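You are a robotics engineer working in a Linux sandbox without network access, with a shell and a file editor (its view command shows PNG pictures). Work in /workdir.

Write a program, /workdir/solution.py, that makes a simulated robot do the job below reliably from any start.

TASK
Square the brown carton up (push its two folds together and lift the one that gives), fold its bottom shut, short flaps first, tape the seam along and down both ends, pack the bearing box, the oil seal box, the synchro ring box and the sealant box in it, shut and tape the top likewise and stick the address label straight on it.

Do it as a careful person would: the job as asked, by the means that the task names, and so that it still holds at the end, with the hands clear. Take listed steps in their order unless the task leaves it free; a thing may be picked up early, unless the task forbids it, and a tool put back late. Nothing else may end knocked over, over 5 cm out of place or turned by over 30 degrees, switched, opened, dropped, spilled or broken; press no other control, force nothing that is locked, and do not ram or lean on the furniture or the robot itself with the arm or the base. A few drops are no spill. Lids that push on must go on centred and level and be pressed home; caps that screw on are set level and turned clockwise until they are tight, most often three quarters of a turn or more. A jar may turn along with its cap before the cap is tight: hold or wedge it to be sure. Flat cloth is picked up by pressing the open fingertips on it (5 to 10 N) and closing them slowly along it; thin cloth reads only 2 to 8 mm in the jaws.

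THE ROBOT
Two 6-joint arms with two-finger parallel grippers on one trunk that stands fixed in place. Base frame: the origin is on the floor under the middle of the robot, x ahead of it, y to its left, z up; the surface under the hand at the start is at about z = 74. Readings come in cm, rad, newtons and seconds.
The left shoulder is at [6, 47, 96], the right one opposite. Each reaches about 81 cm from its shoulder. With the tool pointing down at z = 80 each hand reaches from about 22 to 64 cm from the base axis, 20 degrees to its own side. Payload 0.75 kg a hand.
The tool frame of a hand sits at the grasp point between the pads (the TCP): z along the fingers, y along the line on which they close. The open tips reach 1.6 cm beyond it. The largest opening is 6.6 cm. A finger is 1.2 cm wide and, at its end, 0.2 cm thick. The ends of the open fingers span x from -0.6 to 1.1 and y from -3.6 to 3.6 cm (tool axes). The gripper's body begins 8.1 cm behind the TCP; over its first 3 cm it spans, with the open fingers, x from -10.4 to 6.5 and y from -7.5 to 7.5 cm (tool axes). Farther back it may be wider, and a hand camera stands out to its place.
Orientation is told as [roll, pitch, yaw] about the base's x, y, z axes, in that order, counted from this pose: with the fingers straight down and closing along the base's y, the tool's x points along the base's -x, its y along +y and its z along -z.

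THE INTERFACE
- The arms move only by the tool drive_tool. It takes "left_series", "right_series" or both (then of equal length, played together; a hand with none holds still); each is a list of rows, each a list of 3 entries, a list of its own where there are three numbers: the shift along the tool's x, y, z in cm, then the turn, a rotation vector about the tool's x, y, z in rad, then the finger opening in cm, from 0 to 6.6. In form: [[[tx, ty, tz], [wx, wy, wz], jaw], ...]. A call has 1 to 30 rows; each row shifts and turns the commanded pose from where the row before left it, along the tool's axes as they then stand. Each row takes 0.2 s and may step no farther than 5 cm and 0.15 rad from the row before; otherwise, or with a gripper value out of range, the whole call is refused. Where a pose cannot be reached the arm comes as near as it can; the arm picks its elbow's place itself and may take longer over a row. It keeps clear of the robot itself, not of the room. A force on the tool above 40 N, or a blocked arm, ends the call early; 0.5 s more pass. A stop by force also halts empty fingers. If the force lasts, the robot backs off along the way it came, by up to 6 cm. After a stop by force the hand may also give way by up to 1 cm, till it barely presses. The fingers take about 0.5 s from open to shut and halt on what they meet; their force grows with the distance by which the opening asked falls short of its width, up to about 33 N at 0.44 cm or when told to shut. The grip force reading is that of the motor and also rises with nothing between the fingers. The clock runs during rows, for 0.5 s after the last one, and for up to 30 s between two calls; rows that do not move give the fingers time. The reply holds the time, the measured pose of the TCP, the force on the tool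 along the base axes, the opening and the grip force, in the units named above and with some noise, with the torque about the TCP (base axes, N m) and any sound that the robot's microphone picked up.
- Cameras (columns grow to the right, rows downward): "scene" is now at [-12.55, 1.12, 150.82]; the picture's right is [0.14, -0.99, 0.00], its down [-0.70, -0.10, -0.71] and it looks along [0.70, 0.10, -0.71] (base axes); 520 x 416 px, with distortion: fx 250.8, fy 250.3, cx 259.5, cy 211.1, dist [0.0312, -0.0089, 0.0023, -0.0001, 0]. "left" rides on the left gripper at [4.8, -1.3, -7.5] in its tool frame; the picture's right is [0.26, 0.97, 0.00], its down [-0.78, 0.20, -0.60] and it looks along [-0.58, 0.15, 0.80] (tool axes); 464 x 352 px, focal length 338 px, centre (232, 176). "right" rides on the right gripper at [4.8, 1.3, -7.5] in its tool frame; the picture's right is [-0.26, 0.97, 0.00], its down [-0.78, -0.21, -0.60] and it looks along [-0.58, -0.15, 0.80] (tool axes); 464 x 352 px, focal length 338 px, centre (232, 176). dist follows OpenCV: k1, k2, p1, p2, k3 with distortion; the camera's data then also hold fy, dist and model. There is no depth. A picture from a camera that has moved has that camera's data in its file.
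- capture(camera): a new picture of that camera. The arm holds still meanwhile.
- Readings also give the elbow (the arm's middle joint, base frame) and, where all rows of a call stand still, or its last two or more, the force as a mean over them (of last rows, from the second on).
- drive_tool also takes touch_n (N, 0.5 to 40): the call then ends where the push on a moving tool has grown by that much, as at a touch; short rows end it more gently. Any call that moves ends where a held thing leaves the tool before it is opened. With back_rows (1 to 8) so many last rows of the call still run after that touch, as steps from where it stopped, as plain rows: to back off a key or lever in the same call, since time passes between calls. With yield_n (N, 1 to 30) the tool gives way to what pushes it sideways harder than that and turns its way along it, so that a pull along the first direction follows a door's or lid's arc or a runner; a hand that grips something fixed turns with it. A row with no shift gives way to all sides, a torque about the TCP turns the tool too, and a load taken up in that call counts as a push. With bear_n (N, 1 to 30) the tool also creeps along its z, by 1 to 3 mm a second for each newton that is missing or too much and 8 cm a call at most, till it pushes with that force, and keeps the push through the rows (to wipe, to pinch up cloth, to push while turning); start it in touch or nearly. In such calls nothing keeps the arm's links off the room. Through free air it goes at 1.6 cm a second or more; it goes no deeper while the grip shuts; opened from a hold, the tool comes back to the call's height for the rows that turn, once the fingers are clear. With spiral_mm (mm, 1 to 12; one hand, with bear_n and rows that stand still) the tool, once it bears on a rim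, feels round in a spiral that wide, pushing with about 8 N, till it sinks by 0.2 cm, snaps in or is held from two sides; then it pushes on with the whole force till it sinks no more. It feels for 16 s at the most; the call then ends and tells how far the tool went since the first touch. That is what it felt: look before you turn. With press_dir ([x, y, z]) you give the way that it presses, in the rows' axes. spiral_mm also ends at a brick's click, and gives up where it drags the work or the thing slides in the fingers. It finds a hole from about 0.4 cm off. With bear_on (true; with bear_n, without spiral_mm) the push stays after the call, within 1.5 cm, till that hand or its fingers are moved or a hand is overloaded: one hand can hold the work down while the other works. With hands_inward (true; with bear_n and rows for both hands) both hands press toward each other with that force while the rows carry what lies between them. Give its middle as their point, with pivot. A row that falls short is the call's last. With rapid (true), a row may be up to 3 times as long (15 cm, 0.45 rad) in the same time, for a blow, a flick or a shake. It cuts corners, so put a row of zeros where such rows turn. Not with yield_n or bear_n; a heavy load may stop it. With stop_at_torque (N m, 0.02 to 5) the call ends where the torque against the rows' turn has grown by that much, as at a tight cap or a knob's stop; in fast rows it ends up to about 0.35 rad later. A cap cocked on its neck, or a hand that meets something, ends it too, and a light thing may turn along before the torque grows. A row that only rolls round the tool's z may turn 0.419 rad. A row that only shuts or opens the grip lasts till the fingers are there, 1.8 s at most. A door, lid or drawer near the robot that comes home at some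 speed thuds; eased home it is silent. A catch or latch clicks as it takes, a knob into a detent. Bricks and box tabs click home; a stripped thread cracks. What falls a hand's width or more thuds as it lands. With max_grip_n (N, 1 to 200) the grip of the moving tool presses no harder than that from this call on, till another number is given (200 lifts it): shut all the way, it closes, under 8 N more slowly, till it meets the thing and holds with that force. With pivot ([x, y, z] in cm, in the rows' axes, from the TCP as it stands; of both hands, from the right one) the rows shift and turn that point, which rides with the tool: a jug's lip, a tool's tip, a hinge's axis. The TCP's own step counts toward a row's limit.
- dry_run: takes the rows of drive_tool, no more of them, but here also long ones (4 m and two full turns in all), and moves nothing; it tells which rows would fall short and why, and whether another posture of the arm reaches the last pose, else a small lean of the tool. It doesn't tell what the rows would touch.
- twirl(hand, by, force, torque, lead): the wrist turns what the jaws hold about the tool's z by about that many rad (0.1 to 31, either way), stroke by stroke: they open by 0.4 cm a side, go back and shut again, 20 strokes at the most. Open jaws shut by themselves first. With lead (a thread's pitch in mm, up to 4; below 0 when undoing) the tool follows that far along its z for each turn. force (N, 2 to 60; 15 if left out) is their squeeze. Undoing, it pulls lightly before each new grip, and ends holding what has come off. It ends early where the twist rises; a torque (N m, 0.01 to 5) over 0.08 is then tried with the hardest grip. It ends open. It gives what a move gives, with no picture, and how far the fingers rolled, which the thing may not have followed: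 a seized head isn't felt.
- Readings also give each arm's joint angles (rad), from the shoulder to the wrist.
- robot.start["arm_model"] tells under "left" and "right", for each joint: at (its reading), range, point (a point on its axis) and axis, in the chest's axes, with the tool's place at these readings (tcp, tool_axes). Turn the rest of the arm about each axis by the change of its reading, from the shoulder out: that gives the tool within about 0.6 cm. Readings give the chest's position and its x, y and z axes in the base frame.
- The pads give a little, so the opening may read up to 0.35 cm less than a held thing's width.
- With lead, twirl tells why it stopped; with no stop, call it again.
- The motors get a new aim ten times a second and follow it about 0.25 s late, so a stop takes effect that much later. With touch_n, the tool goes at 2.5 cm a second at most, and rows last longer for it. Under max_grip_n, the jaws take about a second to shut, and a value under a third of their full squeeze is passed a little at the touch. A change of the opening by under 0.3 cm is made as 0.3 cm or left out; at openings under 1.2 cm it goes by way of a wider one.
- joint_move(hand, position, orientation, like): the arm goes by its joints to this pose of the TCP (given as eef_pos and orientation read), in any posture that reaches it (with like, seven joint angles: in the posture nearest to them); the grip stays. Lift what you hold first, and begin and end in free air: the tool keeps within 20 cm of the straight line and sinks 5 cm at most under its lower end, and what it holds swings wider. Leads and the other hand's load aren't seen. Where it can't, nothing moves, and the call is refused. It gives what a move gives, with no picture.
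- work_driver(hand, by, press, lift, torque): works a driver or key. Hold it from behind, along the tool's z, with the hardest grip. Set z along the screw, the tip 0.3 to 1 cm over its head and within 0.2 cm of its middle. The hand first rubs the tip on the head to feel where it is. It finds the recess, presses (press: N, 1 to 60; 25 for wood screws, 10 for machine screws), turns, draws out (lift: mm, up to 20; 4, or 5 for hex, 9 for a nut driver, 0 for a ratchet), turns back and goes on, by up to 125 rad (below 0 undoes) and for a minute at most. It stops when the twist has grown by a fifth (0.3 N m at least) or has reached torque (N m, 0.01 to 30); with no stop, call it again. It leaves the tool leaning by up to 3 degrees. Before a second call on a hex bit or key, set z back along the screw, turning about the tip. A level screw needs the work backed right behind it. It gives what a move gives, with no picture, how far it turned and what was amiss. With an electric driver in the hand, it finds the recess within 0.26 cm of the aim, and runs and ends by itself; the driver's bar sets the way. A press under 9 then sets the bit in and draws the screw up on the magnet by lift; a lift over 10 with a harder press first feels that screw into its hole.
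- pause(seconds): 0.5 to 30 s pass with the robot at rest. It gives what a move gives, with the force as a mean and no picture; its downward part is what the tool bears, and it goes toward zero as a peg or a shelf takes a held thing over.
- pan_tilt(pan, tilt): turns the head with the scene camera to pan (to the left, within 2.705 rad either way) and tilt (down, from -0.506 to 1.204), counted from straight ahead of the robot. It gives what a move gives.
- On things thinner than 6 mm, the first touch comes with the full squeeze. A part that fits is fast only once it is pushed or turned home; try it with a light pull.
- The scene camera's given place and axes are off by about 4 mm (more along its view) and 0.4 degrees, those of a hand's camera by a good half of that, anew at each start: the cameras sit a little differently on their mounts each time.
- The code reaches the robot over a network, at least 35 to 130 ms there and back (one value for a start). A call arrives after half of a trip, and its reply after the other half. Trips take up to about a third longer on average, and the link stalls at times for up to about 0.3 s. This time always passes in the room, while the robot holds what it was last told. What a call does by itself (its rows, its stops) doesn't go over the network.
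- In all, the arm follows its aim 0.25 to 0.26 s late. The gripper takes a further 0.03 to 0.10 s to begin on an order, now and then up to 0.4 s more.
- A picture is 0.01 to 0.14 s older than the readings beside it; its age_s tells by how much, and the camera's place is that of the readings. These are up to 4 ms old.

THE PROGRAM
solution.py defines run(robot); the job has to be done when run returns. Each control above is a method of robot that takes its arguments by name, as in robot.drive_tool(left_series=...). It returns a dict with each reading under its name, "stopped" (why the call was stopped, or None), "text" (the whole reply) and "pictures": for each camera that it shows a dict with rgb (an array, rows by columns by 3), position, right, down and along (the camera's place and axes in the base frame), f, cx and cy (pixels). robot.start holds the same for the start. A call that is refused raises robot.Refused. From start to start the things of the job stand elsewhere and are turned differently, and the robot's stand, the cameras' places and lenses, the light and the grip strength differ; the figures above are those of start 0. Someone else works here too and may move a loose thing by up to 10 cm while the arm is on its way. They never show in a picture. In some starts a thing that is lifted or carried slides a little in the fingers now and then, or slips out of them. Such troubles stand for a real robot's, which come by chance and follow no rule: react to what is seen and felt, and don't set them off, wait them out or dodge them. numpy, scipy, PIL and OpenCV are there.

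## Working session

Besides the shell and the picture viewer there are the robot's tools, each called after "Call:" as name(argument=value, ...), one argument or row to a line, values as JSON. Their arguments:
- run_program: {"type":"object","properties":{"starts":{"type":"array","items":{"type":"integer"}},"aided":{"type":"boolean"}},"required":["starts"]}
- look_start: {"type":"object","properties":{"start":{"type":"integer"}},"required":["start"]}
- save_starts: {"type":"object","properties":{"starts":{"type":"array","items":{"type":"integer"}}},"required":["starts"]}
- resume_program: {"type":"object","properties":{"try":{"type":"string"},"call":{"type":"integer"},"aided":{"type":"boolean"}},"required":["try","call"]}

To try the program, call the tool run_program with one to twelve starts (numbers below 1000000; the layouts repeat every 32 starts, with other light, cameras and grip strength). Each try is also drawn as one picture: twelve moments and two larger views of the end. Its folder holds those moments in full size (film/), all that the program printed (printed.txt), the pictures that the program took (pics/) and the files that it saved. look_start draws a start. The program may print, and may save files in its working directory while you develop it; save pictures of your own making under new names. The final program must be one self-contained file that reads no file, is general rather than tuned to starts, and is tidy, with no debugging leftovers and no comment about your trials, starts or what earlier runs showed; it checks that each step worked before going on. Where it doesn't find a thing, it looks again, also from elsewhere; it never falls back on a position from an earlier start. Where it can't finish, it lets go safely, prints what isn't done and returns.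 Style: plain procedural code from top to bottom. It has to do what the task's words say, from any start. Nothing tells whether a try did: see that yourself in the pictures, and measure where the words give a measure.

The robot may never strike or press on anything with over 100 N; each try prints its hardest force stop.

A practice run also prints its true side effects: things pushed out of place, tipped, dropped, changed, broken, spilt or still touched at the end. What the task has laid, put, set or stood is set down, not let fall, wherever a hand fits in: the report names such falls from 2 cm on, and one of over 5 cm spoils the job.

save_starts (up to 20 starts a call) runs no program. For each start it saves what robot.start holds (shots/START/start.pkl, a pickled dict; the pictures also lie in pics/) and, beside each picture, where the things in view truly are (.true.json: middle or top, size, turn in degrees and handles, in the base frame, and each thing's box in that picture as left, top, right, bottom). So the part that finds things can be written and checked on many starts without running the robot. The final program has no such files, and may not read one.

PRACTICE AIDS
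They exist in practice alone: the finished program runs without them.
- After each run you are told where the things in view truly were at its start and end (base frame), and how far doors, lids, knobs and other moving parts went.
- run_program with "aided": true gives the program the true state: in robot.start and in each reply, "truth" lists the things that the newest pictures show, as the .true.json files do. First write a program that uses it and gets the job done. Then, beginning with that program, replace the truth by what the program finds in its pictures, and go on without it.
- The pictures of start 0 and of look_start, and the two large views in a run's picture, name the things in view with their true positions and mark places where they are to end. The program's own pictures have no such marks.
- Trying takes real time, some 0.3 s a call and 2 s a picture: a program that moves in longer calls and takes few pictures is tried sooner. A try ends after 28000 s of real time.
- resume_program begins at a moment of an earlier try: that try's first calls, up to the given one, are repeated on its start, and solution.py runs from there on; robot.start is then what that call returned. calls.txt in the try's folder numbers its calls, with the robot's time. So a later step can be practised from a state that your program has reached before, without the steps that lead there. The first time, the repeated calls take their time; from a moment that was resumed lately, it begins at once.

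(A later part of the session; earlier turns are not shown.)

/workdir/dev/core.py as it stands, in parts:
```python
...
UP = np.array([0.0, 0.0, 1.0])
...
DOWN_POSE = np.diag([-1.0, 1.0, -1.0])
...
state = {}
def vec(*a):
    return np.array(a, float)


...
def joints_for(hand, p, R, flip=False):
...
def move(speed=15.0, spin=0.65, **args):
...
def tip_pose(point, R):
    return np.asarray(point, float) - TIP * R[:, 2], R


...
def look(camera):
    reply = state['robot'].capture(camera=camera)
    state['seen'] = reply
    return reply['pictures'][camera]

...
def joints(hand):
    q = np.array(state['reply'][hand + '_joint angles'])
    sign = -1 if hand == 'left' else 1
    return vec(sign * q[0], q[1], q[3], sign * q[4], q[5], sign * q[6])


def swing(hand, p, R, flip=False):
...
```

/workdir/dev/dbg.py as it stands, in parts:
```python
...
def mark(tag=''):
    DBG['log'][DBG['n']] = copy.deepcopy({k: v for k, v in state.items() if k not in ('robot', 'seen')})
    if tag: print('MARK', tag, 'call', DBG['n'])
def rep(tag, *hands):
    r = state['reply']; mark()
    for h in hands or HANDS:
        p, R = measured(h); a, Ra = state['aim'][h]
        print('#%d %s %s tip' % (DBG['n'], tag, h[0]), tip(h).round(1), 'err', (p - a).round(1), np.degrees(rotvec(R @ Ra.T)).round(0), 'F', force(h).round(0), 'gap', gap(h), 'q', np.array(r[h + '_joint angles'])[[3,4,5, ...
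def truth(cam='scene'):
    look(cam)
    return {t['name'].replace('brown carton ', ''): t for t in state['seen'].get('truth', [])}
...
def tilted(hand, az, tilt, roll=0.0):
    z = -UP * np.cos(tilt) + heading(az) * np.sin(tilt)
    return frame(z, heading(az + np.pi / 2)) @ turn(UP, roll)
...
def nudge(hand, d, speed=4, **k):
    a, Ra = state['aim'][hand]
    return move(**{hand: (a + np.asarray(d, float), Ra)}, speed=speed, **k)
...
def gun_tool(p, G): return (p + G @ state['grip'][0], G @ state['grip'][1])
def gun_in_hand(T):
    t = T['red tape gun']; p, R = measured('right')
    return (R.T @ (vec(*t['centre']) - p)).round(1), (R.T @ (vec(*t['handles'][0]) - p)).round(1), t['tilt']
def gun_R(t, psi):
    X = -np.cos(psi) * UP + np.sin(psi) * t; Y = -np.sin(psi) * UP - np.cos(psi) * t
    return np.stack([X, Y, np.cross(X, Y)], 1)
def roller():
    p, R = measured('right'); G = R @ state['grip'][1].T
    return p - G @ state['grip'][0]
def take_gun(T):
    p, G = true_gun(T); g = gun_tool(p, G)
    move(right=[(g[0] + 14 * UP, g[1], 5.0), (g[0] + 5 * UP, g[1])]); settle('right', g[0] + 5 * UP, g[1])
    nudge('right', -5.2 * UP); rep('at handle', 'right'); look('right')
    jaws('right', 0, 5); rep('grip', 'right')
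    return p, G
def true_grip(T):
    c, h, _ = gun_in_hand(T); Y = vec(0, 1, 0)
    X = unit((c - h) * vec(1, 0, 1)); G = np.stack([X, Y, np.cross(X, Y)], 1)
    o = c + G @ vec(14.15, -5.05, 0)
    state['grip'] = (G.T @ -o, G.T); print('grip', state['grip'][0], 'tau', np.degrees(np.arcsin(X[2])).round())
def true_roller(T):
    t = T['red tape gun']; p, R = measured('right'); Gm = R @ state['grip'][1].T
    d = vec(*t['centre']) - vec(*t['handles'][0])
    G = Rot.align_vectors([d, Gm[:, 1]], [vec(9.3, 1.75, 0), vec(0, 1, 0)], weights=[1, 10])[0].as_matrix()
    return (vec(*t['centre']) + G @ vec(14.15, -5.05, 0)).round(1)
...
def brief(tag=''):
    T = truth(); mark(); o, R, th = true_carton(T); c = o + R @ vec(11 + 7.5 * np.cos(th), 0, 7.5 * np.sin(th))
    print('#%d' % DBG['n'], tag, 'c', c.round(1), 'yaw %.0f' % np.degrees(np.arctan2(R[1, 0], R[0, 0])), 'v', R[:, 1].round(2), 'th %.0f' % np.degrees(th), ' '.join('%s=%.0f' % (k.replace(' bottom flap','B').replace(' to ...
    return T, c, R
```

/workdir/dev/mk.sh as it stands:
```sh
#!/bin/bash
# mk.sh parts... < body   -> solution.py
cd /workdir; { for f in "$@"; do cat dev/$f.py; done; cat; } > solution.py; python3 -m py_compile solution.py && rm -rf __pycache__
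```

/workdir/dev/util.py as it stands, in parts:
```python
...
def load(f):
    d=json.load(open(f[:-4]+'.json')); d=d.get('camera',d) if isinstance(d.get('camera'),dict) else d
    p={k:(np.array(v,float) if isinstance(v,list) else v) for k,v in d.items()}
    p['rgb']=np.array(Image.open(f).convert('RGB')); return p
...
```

```bash
cd /workdir; cut -c1-170 runs/035_start15/printed.txt; echo; cut -c1-170 runs/036_start15/printed.txt; python3 - <<'EOF'
import pickle
d=pickle.load(open('runs/037_start15/log.pkl','rb'))
for c in d['calls'][3:4]: print(c[4]['text'])
EOF
```

```text
#92  c [ 42.1 -12.9  86.6] yaw -178 v [ 0.  0. -1.] th 88 leftB=70 rightB=58 
#95 ready c [ 42.1 -12.9  86.6] yaw -178 v [ 0.  0. -1.] th 88 leftB=70 rightB=58 
#96 hold r tip [ 45.2 -15.6  90. ] err [0.7 0.2 2.1] [ 1. -2.  0.] F [ 2.  3. 14.] gap 6.59 q [ 1.8 -0.8  0.7  2.9] 
#97  c [ 40.7 -13.   86.6] yaw -178 v [ 0.  0. -1.] th 88 backB=-4 leftB=86 rightB=92 
#98 l l tip [48.6 -9.7 98.7] err [0.1 0.4 1.8] [-1. -1. -0.] F [-9. 10.  6.] gap 0.0 q [ 1.1  1.7  0.8 -2. ] 
#99  c [ 40.8 -13.6  86.6] yaw -178 v [ 0.  0. -1.] th 88 backB=-4 backT=5 frontB=13 leftB=91 rightB=94 
#100 (6.3, 4.2) l tip [ 48.7 -11.   98.4] err [0.1 0.4 2.6] [-1. -1. -0.] F [-7.  7. 11.] gap 0.0 q [ 1.   1.8  0.8 -2. ] 
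#101  c [ 40.9 -13.7  86.6] yaw -178 v [ 0. -0. -1.] th 87 backB=-4 backT=5 frontB=22 leftB=91 rightB=94 
#102 (7, 3) l tip [ 48.7 -12.   97.9] err [0.1 0.1 3.2] [-2. -2. -0.] F [-5.  6. 12.] gap 0.0 q [ 1.   1.8  0.8 -2. ] 
#103  c [ 40.9 -13.7  86.6] yaw -178 v [ 0. -0. -1.] th 87 backB=-4 backT=5 frontB=31 leftB=91 rightB=94 
#105 out c [ 40.7 -13.5  86.6] yaw -178 v [ 0.  0. -1.] th 87 frontB=34 leftB=88 rightB=82 
#106 down l tip [ 48.4 -11.4  93.3] err [-0.1 -0.3  2.2] [-1. -1. -0.] F [ 3. -3.  7.] gap 0.0 q [ 1.   1.8  0.8 -2.1] 
#107  c [ 40.6 -10.4  87.3] yaw -178 v [ 0.   -0.13 -0.99] th 87 backB=-2 frontB=81 leftB=90 rightB=89 
#109 rel c [ 40.7 -13.9  86.6] yaw -177 v [ 0.  0. -1.] th 88 frontB=38 leftB=88 rightB=83 
MARK one call 109

#110  c [ 40.7 -13.9  86.6] yaw -177 v [ 0.  0. -1.] th 88 frontB=38 leftB=88 rightB=83 
[ 0.86  0.17  1.53 -0.52  1.06  2.55] [ 0.26  0.15  1.87  0.89  1.12 -1.77 40.6 ] [ 0.26  0.15  1.87 -2.25 -1.12  1.37 40.6 ]
#114 left down l tip [ 40.9 -11.7  93.1] err [0.3 0.  2.9] [-2. -2. -0.] F [-3.  5. 12.] gap 4.5 q [ 1.2  1.1  0.6 -1.4] 
#115  c [ 41.  -15.9  86.6] yaw -178 v [ 0.  0. -1.] th 87 frontB=58 frontT=-4 leftB=89 rightB=86 
#116 r45 r tip [ 40.9 -19.2  94.4] err [-0.  -0.8 -0.8] [-1.  1. -1.] F [-6. -5.  1.] gap 0.0 q [ 1.9  0.9  1.  -1.8] 
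#117  c [ 40.9 -12.3  87.3] yaw -178 v [ 0.01 -0.14 -0.99] th 87 backB=3 frontB=90 leftB=90 rightB=90 
#118 right down r tip [ 40.9 -16.6  89.8] err [ 0.1 -0.3 -0.1] [-0.  0. -0.] F [ 3. -1.  3.] gap 0.0 q [ 1.9  1.   0.9 -1.9] 
#119  c [41.4 -8.5 86.6] yaw 175 v [ 0. -0. -1.] th 92 frontB=88 leftB=90 rightB=90 
#120 over l tip [ 41.2 -15.9  93.7] err [0.3 0.5 0.7] [ 0. -1.  0.] F [-9. 11.  1.] gap 4.54 q [ 0.9  0.8  0.7 -1.1] 
#121  c [41.2 -8.3 86.6] yaw 175 v [ 0.  0. -1.] th 92 frontB=62 leftB=87 rightB=89 
#122 press l tip [ 41. -16.  92.] err [0.2 0.1 1.8] [-1. -1. -0.] F [ 3. -2.  7.] gap 4.54 q [ 0.9  0.9  0.6 -1.2] 
#123  c [41.1 -8.3 86.6] yaw 175 v [ 0.  0. -1.] th 92 frontB=82 leftB=89 rightB=89 
#125 held c [41.1 -8.3 86.6] yaw 175 v [ 0.  0. -1.] th 92 frontB=83 leftB=89 rightB=90 
MARK held call 126
clock: 129.8
left_eef_pos: [35.41, -11.56, 101.35]
left_orientation: [0.016, -1.229, -1.534]
left_contact_force: [-0.8, 0.0, -3.4]
left_moment: [-0.06, 0.1, -0.14]
left_finger_gap: 0.0
left_grasp_force: 18.6
left_joint angles: [0.951, 0.55, 0.0, 1.375, 1.492, 0.532, -1.696]
left_elbow: [18.1, 30.1, 118.5]
right_eef_pos: [45.06, -19.67, 99.82]
right_orientation: [-0.447, -0.031, 0.047]
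right_contact_force: [-11.1, -11.1, 5.0]
right_moment: [0.21, -0.13, 0.09]
right_finger_gap: 0.0
right_grasp_force: 25.6
right_joint angles: [0.756, 0.625, 0.0, 0.915, -0.37, 1.862, 0.654]
right_elbow: [22.3, -31.69, 116.89]
right joints allow a turn about the tool's z of: [2.269, -3.665]
chest position: [-0.02, 0.02, 96.01]
chest axes: [[1.0, 0.0, 0.0002], [0.0, 1.0, 0.0], [-0.0002, 0.0, 1.0]]
head pan, tilt: [0.021, 1.025]
stops so far: 2
```

```bash
cd /workdir
dev/mk.sh core dbg <<'EOF'
FROM=(35,109)
def main(robot):
    T,c,R=brief(); f=-R[:,0]; n=np.cross(UP,f); az=np.arctan2(f[1],f[0]); top=c+5.05*UP
    RR=tilted('right',az+np.pi/2,1.1); RL=tilted('left',az-np.pi/2,1.1)
    def P(s,al,pre,x,lead=2.2,r=7.5):
        Rr=RL if s>0 else RR
        al=np.radians(al); e=top+x*f+s*n*(7.5-r*np.sin(al)+.35*np.cos(al))+UP*(r*np.cos(al)+.35*np.sin(al)-pre)
        return tip_pose(e+lead*(Rr[:,2]-.3*Rr[:,0])-.6*Rr[:,0],Rr)
    move(right=(vec(42,-28,110),None,0)); swing('right',*P(-1,0,-6,-4))
    move(left=P(1,38,-3,5)+(0,),right=P(-1,0,-2,-4))
    move(left=[P(1,38,1,5),P(1,48,2,5)],right=[P(-1,0,0,-4),P(-1,0,1.5,-4)],speed=5); rep('pin'); brief()
    move(right=[P(-1,a,2,-4) for a in (15,30)],speed=5); rep('r30','right'); brief()
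    move(right=[P(-1,a,2,-4) for a in (45,60,75,90)],speed=5); rep('r90','right'); brief()
    move(right=[P(-1,a,0,-4) for a in (70,50,40)]+[P(-1,40,-2,-4,0,5.7)],speed=8); brief('hop')
    move(right=[P(-1,a,p,-4,0,5.7) for a,p in ((45,1),(60,1.5),(75,2),(90,2.2))],speed=5); rep('face','right'); brief()
    move(left=[P(1,a,p,5) for a,p in ((60,2),(75,2.5),(90,4.5))],speed=5); rep('l90','left'); brief()
    move(right=P(-1,90,-8,-4,0,3),speed=8); rep('held','left'); brief(); look('right'); look('left')
    mark('held')
EOF
```

```text
(no output)
```

Call:
resume_program(
  try="035_start15",
  call=109,
  aided=true,
)

```text
start 15: the program ran to its end; ended at 146 s after 20 calls; force stops 0; side effects: none; picture: runs/038_start15/film.png
truly, at the start (base frame, cm): brown carton middle [42.5, -2.5, 74.2], turned -90.0 degrees; bearing box middle [33.5, 17.7, 76.0], turned -86.0 degrees; brown carton inside top [38.0, -2.5, 81.8], turned -90.0 degrees; oil seal box middle [33.8, 27.3, 75.9], turned -95.0 degrees; synchro ring box middle [47.5, 17.7, 76.4], turned -93.0 degrees; sealant box middle [47.0, 27.3, 76.3], turned 2.0 degrees; address label middle [63.4, 18.0, 81.5], turned -90.0 degrees; order board middle [42.0, 22.5, 74.4], turned -90.0 degrees; brown carton left bottom flap middle [34.0, 1.0, 74.8], turned to 0.0 degrees (shut 90.0, open 0.0); brown carton front bottom flap middle [33.6, -2.5, 74.2], turned to 0.0 degrees (shut 90.0, open 0.0); brown carton back bottom flap middle [33.6, -17.5, 75.1], turned to 0.0 degrees (shut 90.0, open 0.0); brown carton left wall middle [42.5, 1.0, 74.8], turned to 2.0 degrees (shut 90.0, open 0.0); brown carton back wall middle [42.5, -17.5, 75.1], turned to 178.0 degrees (shut 90.0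, open 0.0); brown carton left top flap middle [51.0, 1.0, 74.8], turned to 0.0 degrees (shut 90.0, open 0.0); label feeder middle [66.0, 18.0, 77.7], turned -90.0 degrees; brown carton front top flap middle [51.4, -2.5, 74.2], turned to 0.0 degrees (shut 90.0, open 0.0)
truly, at the end (base frame, cm): brown carton middle [29.6, -13.6, 86.6], turned -155.0 degrees; bearing box middle [34.3, 18.4, 76.0], turned -82.0 degrees; oil seal box middle [34.0, 27.9, 75.9], turned -91.0 degrees; synchro ring box middle [48.8, 20.3, 76.4], turned -85.0 degrees; sealant box middle [47.1, 28.8, 76.3], turned 6.0 degrees; address label middle [63.4, 18.0, 81.5], turned -90.0 degrees; brown carton left wall middle [42.7, -16.0, 86.6], turned to 87.8 degrees (shut 90.0, open 0.0); brown carton back bottom flap middle [34.2, -25.1, 94.2], turned to 49.4 degrees (shut 90.0, open 0.0); brown carton left bottom flap middle [39.1, -17.5, 91.4], turned to 88.3 degrees (shut 90.0, open 0.0); brown carton front bottom flap middle [30.6, -15.9, 94.6], turned to 41.0 degrees (shut 90.0, open 0.0); brown carton right bottom flap middle [25.9, -23.9, 91.4], turned to 88.6 degrees (shut 90.0, open 0.0); brown carton back wall middle [35.5, -27.8, 86.6], turned to 92.2 degrees (shut 90.0, open 0.0); brown carton right wall middle [22.3, -25.4, 86.6], turned to 87.8 degrees (shut 90.0, open 0.0); brown carton front top flap middle [29.6, -13.6, 77.8], turned to 1.1 degrees (shut 90.0, open 0.0); brown carton right top flap middle [22.3, -25.3, 78.2], turned to -0.0 degrees (shut 90.0, open 0.0); carton leaflet middle [74.0, -18.0, 87.3], turned -90.0 degrees
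truly, parts that move: brown carton left bottom flap turns from 90 (shut) to 0 (open) degrees: 0 at the start, 0 to 90.5 on the way, 88.3 at the end; brown carton front bottom flap turns from 90 (shut) to 0 (open) degrees: 0 at the start, 0 to 74.3 on the way, 41 at the end; brown carton back bottom flap turns from 90 (shut) to 0 (open) degrees: 0 at the start, 0 to 90.4 on the way, 49.4 at the end; brown carton left wall turns from 90 (shut) to 0 (open) degrees: 2 at the start, 2 to 90.1 on the way, 87.8 at the end; brown carton back wall turns from 90 (shut) to 0 (open) degrees: 178 at the start, 89.9 to 178 on the way, 92.2 at the end; brown carton left top flap turns from 90 (shut) to 0 (open) degrees: 0 at the start, 0 to 0 on the way, -0 at the end; brown carton front top flap turns from 90 (shut) to 0 (open) degrees: 0 at the start, 0 to 4.8 on the way, 1.1 at the end; brown carton right bottom flap turns from 90 (shut) to 0 (open) degrees: 82.8 at the start, 82.8 to 90.1 on the way, 88.6 at the end
#110  c [ 40.7 -13.9  86.6] yaw -177 v [ 0.  0. -1.] th 88 frontB=38 leftB=88 rightB=83 
#114 pin l tip [ 46.  -13.5  96.8] err [0.2 0.5 1.7] [-1. -1. -0.] F [-7. 10.  5.] gap 0.0 q [ 0.8  1.   0.7 -1.3] 
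#114 pin r tip [ 37.  -19.2  99. ] err [-0.   0.3  1.1] [ 1.  0. -0.] F [-4. -4. 19.] gap 0.0 q [ 2.1  1.3  1.2 -2.1] 
#115  c [ 40.9 -13.8  86.6] yaw -177 v [ 0.  0. -1.] th 88 backB=2 frontB=41 leftB=88 rightB=83 
#116 r30 r tip [ 36.9 -15.3  97.9] err [0.1 0.3 1.4] [ 2.  0. -1.] F [-3.  1. 17.] gap 0.0 q [ 2.1  1.4  1.1 -2.1] 
#117  c [ 40.8 -13.6  86.6] yaw -178 v [ 0. -0. -1.] th 89 backB=31 frontB=42 leftB=87 rightB=86 
#118 r90 r tip [ 36.4 -11.3  91.4] err [-0.1  0.3  1.2] [ 1.  0. -0.] F [-6. -4. 18.] gap 0.0 q [ 2.1  1.5  1.  -2.3] 
#119  c [ 40.5 -13.3  86.6] yaw -177 v [-0.  0. -1.] th 90 backB=90 frontB=46 frontT=5 leftB=90 rightB=90 
#121 hop c [ 40.2 -13.7  86.6] yaw -175 v [ 0.  0. -1.] th 89 backB=18 frontB=46 leftB=87 rightB=86 
#122 face r tip [ 36.8 -15.3  92.5] err [0.  0.3 2.1] [ 2.  1. -1.] F [-8. -6. 31.] gap 0.0 q [ 2.1  1.5  1.  -2.3] 
#123  c [ 40.4 -16.1  86.6] yaw -159 v [-0.  0. -1.] th 89 backB=83 frontB=45 frontT=2 leftB=89 rightB=89 
#124 l90 l tip [ 45.8 -16.7  93.2] err [-0.1 -0.5  5.4] [-4. -2. -1.] F [-11.  14.  22.] gap 0.0 q [ 0.7  1.1  0.7 -1.3] 
#125  c [ 40.6 -16.1  86.6] yaw -161 v [-0. -0. -1.] th 88 backB=90 frontB=74 leftB=90 rightB=90 
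#126 held l tip [ 47.  -15.4  88.7] err [1.2 0.8 1.1] [-0. -1.  1.] F [1. 1. 1.] gap 0.0 q [ 0.7  1.1  0.7 -1.3] 
#127  c [ 31.3 -20.6  87.1] yaw -155 v [ 0.06  0.   -1.  ] th 88 backB=50 frontB=41 leftB=88 rightB=89 
MARK held call 129
```

```bash
cd /workdir; cat > dev/x1.py <<'EOF'
def flapP(c, f):
    n=np.cross(UP,f); az=np.arctan2(f[1],f[0]); top=c+5.05*UP
    RR=tilted('right',az+np.pi/2,1.1); RL=tilted('left',az-np.pi/2,1.1)
    def P(s,al,pre,x,lead=2.2,r=7.5):
        Rr=RL if s>0 else RR
        al=np.radians(al); e=top+x*f+s*n*(7.5-r*np.sin(al)+.35*np.cos(al))+UP*(r*np.cos(al)+.35*np.sin(al)-pre)
        return tip_pose(e+lead*(Rr[:,2]-.3*Rr[:,0])-.6*Rr[:,0],Rr)
    return P
EOF
dev/mk.sh core dbg x1 <<'EOF'
FROM=(38,119)
def main(robot):
    T,c,R=brief(); P=flapP(c,-R[:,0])
    move(right=[P(-1,70,0,-4),P(-1,55,-2,-4),P(-1,50,-4.5,-4),P(-1,47,-4,-4,0,5.7)],speed=8); brief('hop')
    move(right=[P(-1,a,p,-4,0,5.7) for a,p in ((47,.5),(60,1.2),(75,1.5),(90,1.5))],speed=5); rep('face','right'); brief()
    move(left=[P(1,a,p,5) for a,p in ((60,2),(75,2.5),(90,4))],speed=5); rep('l90','left'); brief()
    move(right=P(-1,90,-8,-4,0,5),speed=8); rep('held','left'); brief(); look('right'); look('left')
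    mark('held')
EOF
```

```text
(no output)
```

Call:
resume_program(
  try="038_start15",
  call=119,
  aided=true,
)

```text
start 15: the program ran to its end; ended at 146 s after 11 calls; force stops 0; side effects: sp carton is still touched; sp carton back bottom is still touched; sp carton front bottom is still touched; picture: runs/039_start15/film.png
truly, at the start (base frame, cm): brown carton middle [42.5, -2.5, 74.2], turned -90.0 degrees; bearing box middle [33.5, 17.7, 76.0], turned -86.0 degrees; brown carton inside top [38.0, -2.5, 81.8], turned -90.0 degrees; oil seal box middle [33.8, 27.3, 75.9], turned -95.0 degrees; synchro ring box middle [47.5, 17.7, 76.4], turned -93.0 degrees; sealant box middle [47.0, 27.3, 76.3], turned 2.0 degrees; address label middle [63.4, 18.0, 81.5], turned -90.0 degrees; order board middle [42.0, 22.5, 74.4], turned -90.0 degrees; brown carton left bottom flap middle [34.0, 1.0, 74.8], turned to 0.0 degrees (shut 90.0, open 0.0); brown carton front bottom flap middle [33.6, -2.5, 74.2], turned to 0.0 degrees (shut 90.0, open 0.0); brown carton back bottom flap middle [33.6, -17.5, 75.1], turned to 0.0 degrees (shut 90.0, open 0.0); brown carton left wall middle [42.5, 1.0, 74.8], turned to 2.0 degrees (shut 90.0, open 0.0); brown carton back wall middle [42.5, -17.5, 75.1], turned to 178.0 degrees (shut 90.0, open 0.0); brown carton left top flap middle [51.0, 1.0, 74.8], turned to 0.0 degrees (shut 90.0, open 0.0); label feeder middle [66.0, 18.0, 77.7], turned -90.0 degrees; brown carton front top flap middle [51.4, -2.5, 74.2], turned to 0.0 degrees (shut 90.0, open 0.0)
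truly, at the end (base frame, cm): brown carton middle [39.8, -5.7, 86.6], turned -175.0 degrees; bearing box middle [34.3, 18.4, 76.0], turned -82.0 degrees; brown carton inside top [40.4, -13.4, 91.1], turned -175.0 degrees; oil seal box middle [34.0, 27.9, 75.9], turned -91.0 degrees; synchro ring box middle [48.8, 20.3, 76.4], turned -85.0 degrees; sealant box middle [47.1, 28.8, 76.3], turned 6.0 degrees; address label middle [63.4, 18.0, 81.5], turned -90.0 degrees; brown carton left bottom flap middle [47.6, -12.8, 91.3], turned to 90.0 degrees (shut 90.0, open 0.0); brown carton back bottom flap middle [40.5, -17.2, 91.7], turned to 90.3 degrees (shut 90.0, open 0.0); brown carton front bottom flap middle [40.1, -9.5, 91.9], turned to 87.2 degrees (shut 90.0, open 0.0); brown carton left wall middle [51.4, -12.5, 86.6], turned to 89.3 degrees (shut 90.0, open 0.0); brown carton right bottom flap middle [32.9, -14.0, 91.3], turned to 90.0 degrees (shut 90.0, open 0.0); brown carton back wall middle [40.8, -21.0, 86.6], turned to 90.7 degrees (shut 90.0, open 0.0); brown carton right wall middle [29.1, -14.3, 86.6], turned to 89.3 degrees (shut 90.0, open 0.0); brown carton front top flap middle [39.8, -5.9, 77.8], turned to 2.2 degrees (shut 90.0, open 0.0); brown carton right top flap middle [29.1, -14.2, 78.2], turned to -0.0 degrees (shut 90.0, open 0.0)
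truly, parts that move: brown carton left bottom flap turns from 90 (shut) to 0 (open) degrees: 0 at the start, 0 to 90 on the way, 90 at the end; brown carton front bottom flap turns from 90 (shut) to 0 (open) degrees: 0 at the start, 0 to 87.2 on the way, 87.2 at the end; brown carton back bottom flap turns from 90 (shut) to 0 (open) degrees: 0 at the start, 0 to 90.3 on the way, 90.3 at the end; brown carton left wall turns from 90 (shut) to 0 (open) degrees: 2 at the start, 2 to 90.1 on the way, 89.3 at the end; brown carton back wall turns from 90 (shut) to 0 (open) degrees: 178 at the start, 89.9 to 178 on the way, 90.7 at the end; brown carton left top flap turns from 90 (shut) to 0 (open) degrees: 0 at the start, 0 to 0 on the way, -0 at the end; brown carton front top flap turns from 90 (shut) to 0 (open) degrees: 0 at the start, 0 to 4.9 on the way, 2.2 at the end; brown carton right bottom flap turns from 90 (shut) to 0 (open) degrees: 82.8 at the start, 82.8 to 90 on the way, 90 at the end
#120  c [ 40.5 -13.3  86.6] yaw -177 v [-0.  0. -1.] th 90 backB=90 frontB=46 frontT=5 leftB=90 rightB=90 
#122 hop c [ 40.3 -13.5  86.7] yaw -176 v [ 0. -0. -1.] th 89 backB=46 frontB=47 frontT=2 leftB=87 rightB=87 
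#123 face r tip [ 36.8 -14.9  91.9] err [0.3 0.1 0.8] [ 1. -0. -0.] F [ 1. -1. 13.] gap 0.0 q [ 2.1  1.5  1.  -2.3] 
#124  c [ 40.3 -13.4  86.6] yaw -175 v [-0. -0. -1.] th 89 backB=90 frontB=47 leftB=90 rightB=90 
#125 l90 l tip [ 45.6 -15.8  91.5] err [-0.  -0.3  3.3] [-2. -1. -0.] F [-5.  6. 14.] gap 0.0 q [ 0.8  1.1  0.7 -1.4] 
#126  c [ 40.3 -13.4  86.6] yaw -175 v [-0.  0. -1.] th 89 backB=90 frontB=87 leftB=90 rightB=90 
#127 held l tip [ 45.6 -15.9  91.5] err [-0.  -0.3  3.3] [-2. -1. -0.] F [-4.  5. 13.] gap 0.0 q [ 0.8  1.1  0.7 -1.4] 
#128  c [ 40.3 -13.4  86.6] yaw -175 v [-0.  0. -1.] th 89 backB=90 frontB=87 frontT=2 leftB=90 rightB=90 
MARK held call 130
```

```bash
cd /workdir; for r in 023 024; do grep -n "def main" -A30 runs/${r}_start15/solution.py | tail -30 | cut -c1-220; cut -c1-200 runs/${r}_start15/printed.txt; done; cut -c1-200 runs/025_start15/printed.txt | head -20
```

```text
293:def main(robot):
294-    robot.pan_tilt(pan=-0.3,tilt=0.9)
295-    move(right=(vec(35,-20,105),DOWN_POSE))
296-    T=show(); a,u,v,A=flat_carton(T); state['geo']=(a,u,v,A)
297-    state['grip']=(vec(-18.5,3.3,-0.7),DOWN_POSE)
298-    p,G=take_gun(T); print(gun_in_hand(truth()))
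299-    for k in range(4):
300-        nudge('right',4*UP,speed=6); rep('lift','right'); print(gun_in_hand(truth()), state['reply']['right_moment'])
301-    look('right')
302-    robot.pause(seconds=5); print(gun_in_hand(truth())); mark()
#2  TRUTH backW=178 leftW=2 [([38.0, -2.5, 81.8], -90.0, None), ([42.5, -2.5, 74.2], -90.0, 0), ([45.0, -40.0, 76.9], 0.0, 0)]
#5 at handle r tip [ 40.6 -41.6  74.6] err [0.2 0.4 0.4] [ 1. -0. -0.] F [ 2. -0.  4.] gap 5.0 q [2.1 0.  0.6 0.1] 
#7 grip r tip [ 40.6 -41.5  74.5] err [0.2 0.4 0.4] [ 1. -0. -0.] F [ 2. -0.  6.] gap 2.16 q [2.1 0.  0.6 0.1] 
(array([-4.4,  1.7, -0.7]), array([ 5. , -0.1, -0.8]), 0)
#9 lift r tip [ 39.9 -41.6  77.3] err [-0.5  0.3 -0.9] [ 1.  1. -0.] F [  7.   2. -11.] gap 2.2 q [2.1 0.  0.7 0.1] 
(array([-4.4,  1.8, -0.1]), array([ 4.8, -0. , -1.4]), 8) [0.01, -0.11, -0.06]
#11 lift r tip [ 39.5 -41.7  81. ] err [-0.9  0.3 -1.2] [ 1.  2. -0.] F [ -0.   0. -11.] gap 2.2 q [2.1 0.  0.8 0.1] 
(array([-4.6,  1.8,  0.7]), array([ 4.3,  0. , -2.1]), 20) [-0.01, -0.02, -0.07]
#13 lift r tip [ 39.5 -41.7  84.9] err [-0.8  0.2 -1.2] [1. 2. 0.] F [  0.  -0. -11.] gap 2.16 q [2.1 0.  1.  0.1] 
(array([-4.5,  1.8,  0.9]), array([ 4.3, -0. , -2.2]), 21) [0.02, 0.04, -0.04]
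#15 lift r tip [ 39.6 -41.8  88.8] err [-0.8  0.1 -1.3] [ 1.  2. -0.] F [  1.   0. -12.] gap 2.16 q [2.  0.  1.1 0.1] 
(array([-4.5,  1.8,  0.9]), array([ 4.3, -0. , -2.2]), 21) [0.02, 0.0, -0.03]
(array([-4.6,  1.8,  0.7]), array([ 4.2, -0. , -2.3]), 21)
304:def main(robot):
305-    a,u,v,A=state['geo']; P=lambda s,w,z: A+s*u+w*v+z*UP
306-    true_grip(truth())
307-    t=heading(np.radians(200)); Gw=gun_R(t,-0.3); S=P(27,8,0)
308-    for s in (0,16): print(joints_for('right',*gun_tool(S+s*t+2.4*UP,Gw)))
309-    RL=tilted('left',a,0.7)
310-    move(left=tip_pose(P(9,0,6),RL),right=(vec(38,-38,104),None))
311-    move(right=gun_tool(S+10*UP,Gw)); rep('over','right'); T=truth(); print(gun_in_hand(T), roller(), true_roller(T))
312-    move(left=tip_pose(P(9,0,-0.5),RL),speed=4); rep('pin','left'); look('left')
313-    for z in (4,2.4,1.8,1.2):
314-        move(right=gun_tool(S+z*UP,Gw),speed=3); rep('z%.1f'%z,'right'); print(roller(), state['reply']['right_moment'])
315-    look('left'); T=truth(); print(gun_in_hand(T), true_roller(T))
316-    for s in (3,6,10,14):
317-        move(right=gun_tool(S+s*t+1.2*UP,Gw),speed=4); rep('s%d'%s,'right'); look('left'); T=truth(); print(roller(), true_roller(T), state['reply']['right_moment'],gun_in_hand(T))
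318-    print([l for l in state['reply']['text'].split('\n') if 'sound' in l])
319-    print([ (t['name']) for t in state['seen']['truth'] if 'carton' not in t['name']])
Traceback (most recent call last):
  File "solution.py", line 227, in run
    dev_begin(robot, *FROM)
    ~~~~~~~~~^^^^^^^^^^^^^^
  File "solution.py", line 221, in dev_begin
    state.update(log[call]); DBG['n'] = call
                 ~~~^^^^^^
KeyError: 20
grip [-18.69   3.25  -0.65] tau 19.0
[ 0.21  0.61  1.51  1.27  1.43  0.72 47.96]
[ 0.14  0.21  2.21  1.28  1.4   0.41 32.36]
#23 over r tip [ 47.4 -17.6 102.3] err [-0.2 -0.4  0. ] [-1.  1.  0.] F [ 2. -0. -0.] gap 2.16 q [1.4 1.2 1.5 0.9] 
(array([-4.2,  2.3,  0.4]), array([ 4.6,  0.3, -2.8]), 89) [ 50.12 -19.07  83.99] [ 50.7 -19.   84.6]
#25 pin l tip [42.8 -0.7 74.9] err [ 0.3 -0.2  1.4] [-1. -1. -1.] F [-8.  7. 14.] gap 6.55 q [ 1.4  1.   0.6 -1.7] 
#27 z4.0 r tip [ 47.5 -17.6  96.5] err [-0.2 -0.3  0.2] [-0.  1. -0.] F [ 1.  0. -0.] gap 2.16 q [1.5 1.3 1.5 0.8] 
[ 49.99 -18.97  78.11] [-0.11, 0.26, 0.32]
#28 z2.4 r tip [ 47.4 -17.5  94.9] err [-0.2 -0.2  0.2] [-0.  1. -0.] F [ 2. -1. -1.] gap 2.16 q [1.5 1.3 1.4 0.7] 
[ 49.94 -18.86  76.53] [-0.06, 0.27, 0.3]
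#29 z1.8 r tip [ 47.4 -17.5  94.2] err [-0.2 -0.2  0.1] [-0.  1.  0.] F [ 1. -0. -1.] gap 2.16 q [1.5 1.3 1.4 0.7] 
[ 49.97 -18.86  75.9 ] [-0.05, 0.29, 0.27]
#30 z1.2 r tip [ 47.5 -17.4  94.1] err [-0.1 -0.1  0.6] [ 0.  1. -0.] F [ 0. -0.  3.] gap 2.16 q [1.5 1.3 1.4 0.7] 
[ 50.19 -18.57  75.73] [-0.1, 0.21, 0.23]
(array([-4.1,  2.4,  0.4]), array([ 4.7,  0.4, -2.8]), 90) [ 51.  -18.5  76.4]
#33 s3 r tip [ 44.8 -18.1  94. ] err [0.  0.2 0.4] [ 2. -1.  0.] F [11.  2.  1.] gap 2.16 q [1.7 1.3 1.4 0.6] 
[ 48.06 -18.8   75.69] [ 48.9 -19.   76.4] [0.16, -0.18, 0.2] (array([-4.1,  2.4,  0.4]), array([ 4.7,  0.5, -2.7]), 90)
#36 s6 r tip [ 42.  -19.1  94. ] err [-0.   0.2  0.4] [ 1. -1.  1.] F [9. 2. 0.] gap 2.16 q [1.8 1.3 1.4 0.5] 
[ 45.24 -19.88  75.69] [ 46.1 -20.   76.5] [0.1, -0.22, 0.26] (array([-4.1,  2.5,  0.4]), array([ 4.7,  0.6, -2.7]), 90)
#39 s10 r tip [ 38.4 -20.5  93.9] err [0.1 0.2 0.4] [ 2. -1.  0.] F [8. 2. 1.] gap 2.16 q [2.  1.3 1.4 0.5] 
```

```bash
cd /workdir
dev/mk.sh core dbg x1 <<'EOF'
FROM=(39,130)
def main(robot):
    T,c,R=brief(); f=-R[:,0]; state['box']=(c,f)
    state['grip']=(vec(-18.5,3.3,-0.7),DOWN_POSE)
    swing('right',vec(38,-42,100),DOWN_POSE)
    robot.pan_tilt(pan=-0.4,tilt=0.95)
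    T=truth(); p,G=take_gun(T)
    nudge('right',18*UP,speed=8); T=truth(); true_grip(T); mark('gun')
    t=-f; top=c+5.4*UP
    for psi in (-30,-5,20):
      for s,z in ((14,-5),(12,1),(0,1.2),(-12,1)):
        print(psi,s,z,joints_for('right',*gun_tool(top+s*f+z*UP,gun_R(t,np.radians(psi)))))
    print(joints('right'))
EOF
```

```text
(no output)
```

Call:
resume_program(
  try="039_start15",
  call=130,
  aided=true,
)

```text
start 15: the program crashed; ended at 150 s after 4 calls; force stops 0; side effects: sp carton is still touched; sp carton back bottom is still touched; sp carton front bottom is still touched; picture: runs/040_start15/film.png
truly, at the start (base frame, cm): brown carton middle [42.5, -2.5, 74.2], turned -90.0 degrees; bearing box middle [33.5, 17.7, 76.0], turned -86.0 degrees; brown carton inside top [38.0, -2.5, 81.8], turned -90.0 degrees; oil seal box middle [33.8, 27.3, 75.9], turned -95.0 degrees; synchro ring box middle [47.5, 17.7, 76.4], turned -93.0 degrees; sealant box middle [47.0, 27.3, 76.3], turned 2.0 degrees; address label middle [63.4, 18.0, 81.5], turned -90.0 degrees; order board middle [42.0, 22.5, 74.4], turned -90.0 degrees; brown carton left bottom flap middle [34.0, 1.0, 74.8], turned to 0.0 degrees (shut 90.0, open 0.0); brown carton front bottom flap middle [33.6, -2.5, 74.2], turned to 0.0 degrees (shut 90.0, open 0.0); brown carton back bottom flap middle [33.6, -17.5, 75.1], turned to 0.0 degrees (shut 90.0, open 0.0); brown carton left wall middle [42.5, 1.0, 74.8], turned to 2.0 degrees (shut 90.0, open 0.0); brown carton back wall middle [42.5, -17.5, 75.1], turned to 178.0 degrees (shut 90.0, open 0.0); brown carton left top flap middle [51.0, 1.0, 74.8], turned to 0.0 degrees (shut 90.0, open 0.0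); label feeder middle [66.0, 18.0, 77.7], turned -90.0 degrees; brown carton front top flap middle [51.4, -2.5, 74.2], turned to 0.0 degrees (shut 90.0, open 0.0)
truly, at the end (base frame, cm): brown carton middle [39.8, -5.7, 86.6], turned -175.0 degrees; bearing box middle [34.3, 18.4, 76.0], turned -82.0 degrees; brown carton inside top [40.4, -13.4, 91.1], turned -175.0 degrees; oil seal box middle [34.0, 27.9, 75.9], turned -91.0 degrees; synchro ring box middle [48.8, 20.3, 76.4], turned -85.0 degrees; sealant box middle [47.1, 28.8, 76.3], turned 6.0 degrees; address label middle [63.4, 18.0, 81.5], turned -90.0 degrees; brown carton left bottom flap middle [47.6, -12.8, 91.3], turned to 90.0 degrees (shut 90.0, open 0.0); brown carton back bottom flap middle [40.5, -17.2, 91.7], turned to 90.3 degrees (shut 90.0, open 0.0); brown carton front bottom flap middle [40.1, -9.5, 91.9], turned to 87.2 degrees (shut 90.0, open 0.0); brown carton left wall middle [51.4, -12.5, 86.6], turned to 89.3 degrees (shut 90.0, open 0.0); brown carton back wall middle [40.8, -21.1, 86.6], turned to 90.7 degrees (shut 90.0, open 0.0); brown carton right bottom flap middle [32.9, -14.0, 91.3], turned to 90.0 degrees (shut 90.0, open 0.0); brown carton front top flap middle [39.8, -5.9, 77.8], turned to 2.2 degrees (shut 90.0, open 0.0); brown carton right wall middle [29.1, -14.3, 86.6], turned to 89.3 degrees (shut 90.0, open 0.0); brown carton right top flap middle [29.1, -14.3, 78.2], turned to -0.0 degrees (shut 90.0, open 0.0)
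truly, parts that move: brown carton left bottom flap turns from 90 (shut) to 0 (open) degrees: 0 at the start, 0 to 90 on the way, 90 at the end; brown carton front bottom flap turns from 90 (shut) to 0 (open) degrees: 0 at the start, 0 to 87.2 on the way, 87.2 at the end; brown carton back bottom flap turns from 90 (shut) to 0 (open) degrees: 0 at the start, 0 to 90.3 on the way, 90.3 at the end; brown carton left wall turns from 90 (shut) to 0 (open) degrees: 2 at the start, 2 to 89.3 on the way, 89.3 at the end; brown carton back wall turns from 90 (shut) to 0 (open) degrees: 178 at the start, 90.7 to 178 on the way, 90.7 at the end; brown carton left top flap turns from 90 (shut) to 0 (open) degrees: 0 at the start, 0 to 0 on the way, 0 at the end; brown carton front top flap turns from 90 (shut) to 0 (open) degrees: 0 at the start, 0 to 4.9 on the way, 2.2 at the end; brown carton right bottom flap turns from 90 (shut) to 0 (open) degrees: 90 at the start, 87.4 to 90 on the way, 90 at the end
#131  c [ 40.3 -13.4  86.6] yaw -175 v [-0.  0. -1.] th 89 backB=90 frontB=87 frontT=2 leftB=90 rightB=90 
Traceback (most recent call last):
  File "solution.py", line 229, in run
    try: main(state["robot"])
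         ~~~~^^^^^^^^^^^^^^^^
  File "solution.py", line 332, in main
    T=truth(); p,G=take_gun(T)
                   ~~~~~~~~^^^
  File "solution.py", line 289, in take_gun
    p, G = true_gun(T); g = gun_tool(p, G)
           ~~~~~~~~^^^
  File "solution.py", line 276, in true_gun
    t = T['red tape gun']; G = turn(UP, np.radians(t['yaw']))
        ~^^^^^^^^^^^^^^^^
KeyError: 'red tape gun'
```

```bash
cd /workdir; cat >> dev/x1.py <<'EOF'
def nominal_grip(tau=19):
    X=vec(-np.cos(np.radians(tau)),0,np.sin(np.radians(tau))); Y=vec(0,1,0); G=np.stack([X,Y,np.cross(X,Y)],1)
    state['grip']=(vec(-18.7,3.25,-0.65),G.T)
EOF
dev/mk.sh core dbg x1 <<'EOF'
FROM=(39,130)
def main(robot):
    T,c,R=brief(); f=-R[:,0]; state['box']=(c,f)
    state['grip']=(vec(-18.5,3.3,-0.7),DOWN_POSE)
    swing('right',vec(38,-42,100),DOWN_POSE)
    robot.pan_tilt(pan=-0.3,tilt=0.85)
    p,G=take_gun({'red tape gun':{'centre':(44.9,-40.4,76.9),'yaw':0}})
    nudge('right',18*UP,speed=8); nominal_grip(); mark('gun')
    t=-f; top=c+5.4*UP
    for psi in (-30,-5,20):
      for s,z in ((14,-5),(12,1),(0,1.2),(-12,1)):
        print(psi,s,z,joints_for('right',*gun_tool(top+s*f+z*UP,gun_R(t,np.radians(psi)))))
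    print(joints('right'))
    T=truth()
    if 'red tape gun' in T: true_grip(T)
    mark('gun')
EOF
```

```text
(no output)
```

Call:
resume_program(
  try="039_start15",
  call=130,
  aided=true,
)

```text
start 15: the program ran to its end; ended at 159 s after 9 calls; force stops 0; side effects: sp carton is still touched; sp carton back bottom is still touched; sp gun is still touched; sp carton front bottom is still touched; picture: runs/041_start15/film.png
truly, at the start (base frame, cm): brown carton middle [42.5, -2.5, 74.2], turned -90.0 degrees; bearing box middle [33.5, 17.7, 76.0], turned -86.0 degrees; brown carton inside top [38.0, -2.5, 81.8], turned -90.0 degrees; oil seal box middle [33.8, 27.3, 75.9], turned -95.0 degrees; synchro ring box middle [47.5, 17.7, 76.4], turned -93.0 degrees; sealant box middle [47.0, 27.3, 76.3], turned 2.0 degrees; address label middle [63.4, 18.0, 81.5], turned -90.0 degrees; order board middle [42.0, 22.5, 74.4], turned -90.0 degrees; brown carton left bottom flap middle [34.0, 1.0, 74.8], turned to 0.0 degrees (shut 90.0, open 0.0); brown carton front bottom flap middle [33.6, -2.5, 74.2], turned to 0.0 degrees (shut 90.0, open 0.0); brown carton back bottom flap middle [33.6, -17.5, 75.1], turned to 0.0 degrees (shut 90.0, open 0.0); brown carton left wall middle [42.5, 1.0, 74.8], turned to 2.0 degrees (shut 90.0, open 0.0); brown carton back wall middle [42.5, -17.5, 75.1], turned to 178.0 degrees (shut 90.0, open 0.0); brown carton left top flap middle [51.0, 1.0, 74.8], turned to 0.0 degrees (shut 90.0, open 0.0); label feeder middle [66.0, 18.0, 77.7], turned -90.0 degrees; brown carton front top flap middle [51.4, -2.5, 74.2], turned to 0.0 degrees (shut 90.0, open 0.0)
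truly, at the end (base frame, cm): brown carton middle [39.8, -5.7, 86.6], turned -175.0 degrees; bearing box middle [34.3, 18.4, 76.0], turned -82.0 degrees; brown carton inside top [40.4, -13.4, 91.1], turned -175.0 degrees; oil seal box middle [34.0, 27.9, 75.9], turned -91.0 degrees; synchro ring box middle [48.8, 20.3, 76.4], turned -85.0 degrees; sealant box middle [47.1, 28.8, 76.3], turned 6.0 degrees; address label middle [63.4, 18.0, 81.5], turned -90.0 degrees; brown carton left bottom flap middle [47.6, -12.8, 91.3], turned to 90.0 degrees (shut 90.0, open 0.0); brown carton back bottom flap middle [40.5, -17.3, 91.7], turned to 90.3 degrees (shut 90.0, open 0.0); red tape gun middle [44.2, -40.2, 89.9], turned 2.0 degrees; brown carton front bottom flap middle [40.1, -9.5, 91.9], turned to 87.2 degrees (shut 90.0, open 0.0); brown carton left wall middle [51.4, -12.5, 86.6], turned to 89.3 degrees (shut 90.0, open 0.0); brown carton back wall middle [40.8, -21.1, 86.6], turned to 90.7 degrees (shut 90.0, open 0.0); brown carton right bottom flap middle [32.9, -14.0, 91.3], turned to 90.0 degrees (shut 90.0, open 0.0); brown carton front top flap middle [39.8, -5.9, 77.8], turned to 2.1 degrees (shut 90.0, open 0.0); brown carton right wall middle [29.1, -14.3, 86.6], turned to 89.3 degrees (shut 90.0, open 0.0)
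truly, parts that move: brown carton left bottom flap turns from 90 (shut) to 0 (open) degrees: 0 at the start, 0 to 90 on the way, 90 at the end; brown carton front bottom flap turns from 90 (shut) to 0 (open) degrees: 0 at the start, 0 to 87.2 on the way, 87.2 at the end; brown carton back bottom flap turns from 90 (shut) to 0 (open) degrees: 0 at the start, 0 to 90.3 on the way, 90.3 at the end; brown carton left wall turns from 90 (shut) to 0 (open) degrees: 2 at the start, 2 to 89.3 on the way, 89.3 at the end; brown carton back wall turns from 90 (shut) to 0 (open) degrees: 178 at the start, 90.7 to 178 on the way, 90.7 at the end; brown carton left top flap turns from 90 (shut) to 0 (open) degrees: 0 at the start, 0 to 0 on the way, 0 at the end; brown carton front top flap turns from 90 (shut) to 0 (open) degrees: 0 at the start, 0 to 2.2 on the way, 2.1 at the end; brown carton right bottom flap turns from 90 (shut) to 0 (open) degrees: 90 at the start, 90 to 90 on the way, 90 at the end
#131  c [ 40.3 -13.4  86.6] yaw -175 v [-0.  0. -1.] th 89 backB=90 frontB=87 frontT=2 leftB=90 rightB=90 
#135 at handle r tip [ 40.5 -42.1  74.4] err [-0.1  0.1  0. ] [-0.  0.  0.] F [2. 1. 4.] gap 5.0 q [ 2.1 -0.   0.6  0.1] 
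#137 grip r tip [ 40.5 -42.1  74.3] err [-0.1  0.  -0.1] [-0.  0.  0.] F [3. 1. 7.] gap 2.16 q [2.1 0.  0.6 0.1] 
MARK gun call 138
-30 14 -5 [ 0.38  0.33  1.65  1.47  1.04  0.71 45.27]
-30 12 1 [ 0.39  0.21  1.62  1.39  1.04  0.89 45.82]
-30 0 1.2 [ 0.51 -0.15  2.05  1.46  0.92  0.82 36.28]
-30 -12 1 [ 0.78 -0.5   2.36  1.48  0.67  0.91 28.37]
-5 14 -5 [ 0.32  0.68  1.    1.26  1.28  1.46 55.81]
-5 12 1 [ 0.33  0.58  0.97  1.22  1.31  1.59 56.07]
-5 0 1.2 [ 0.4   0.15  1.62  1.3   1.18  1.39 45.84]
-5 -12 1 [ 0.53 -0.2   2.05  1.34  1.03  1.35 36.46]
20 14 -5 [ 0.28  1.17  0.2   1.25  1.56  2.16 65.15]
20 12 1 [ 0.28  1.07  0.2   1.25  1.58  2.26 64.79]
20 0 1.2 [ 0.33  0.53  1.15  1.27  1.41  1.88 53.85]
20 -12 1 [ 0.41  0.14  1.75  1.33  1.28  1.69 43.28]
[ 0.14  0.08  1.95 -0.    1.16  0.14]
grip [-18.93   3.05  -0.97] tau 37.0
MARK gun call 139
```

```bash
cd /workdir
dev/mk.sh core dbg x1 <<'EOF'
FROM=(41,139)
def main(robot):
    c,f=state['box']; t=-f; top=c+5.4*UP
    G=gun_R(t,np.radians(-10)); S=lambda s,z: gun_tool(top+s*f+z*UP,G)
    def st(tag):
        rep(tag,'right'); T,c,R=brief(); r=state['reply']
        print('   roller',roller()-top, true_roller(T)-top if 'red tape gun' in T else '', gun_in_hand(T) if 'red tape gun' in T else '', r['right_moment'], [l for l in r['text'].split('\n') if 'sound' in l], [k for k in T if 'flap' not in k and 'wall' not in k and 'box' not in k])
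    robot.pan_tilt(pan=-0.2,tilt=0.8)
    move(right=[(vec(38,-40,112),None),gun_tool(top+15*f+3*UP+vec(0,-14,0),G),S(15,3)],speed=12)
    move(right=S(15,-4.5),speed=6); st('beside')
    move(right=S(11.5,-4.5),speed=3); st('wall')
    move(right=S(11.5,-0.5),speed=3); st('up')
    move(right=[S(11.3,0.4),S(10,0.2),S(8.5,0)],speed=3); st('over')
    look('left'); look('right')
    mark('over')
EOF
```

```text
(no output)
```

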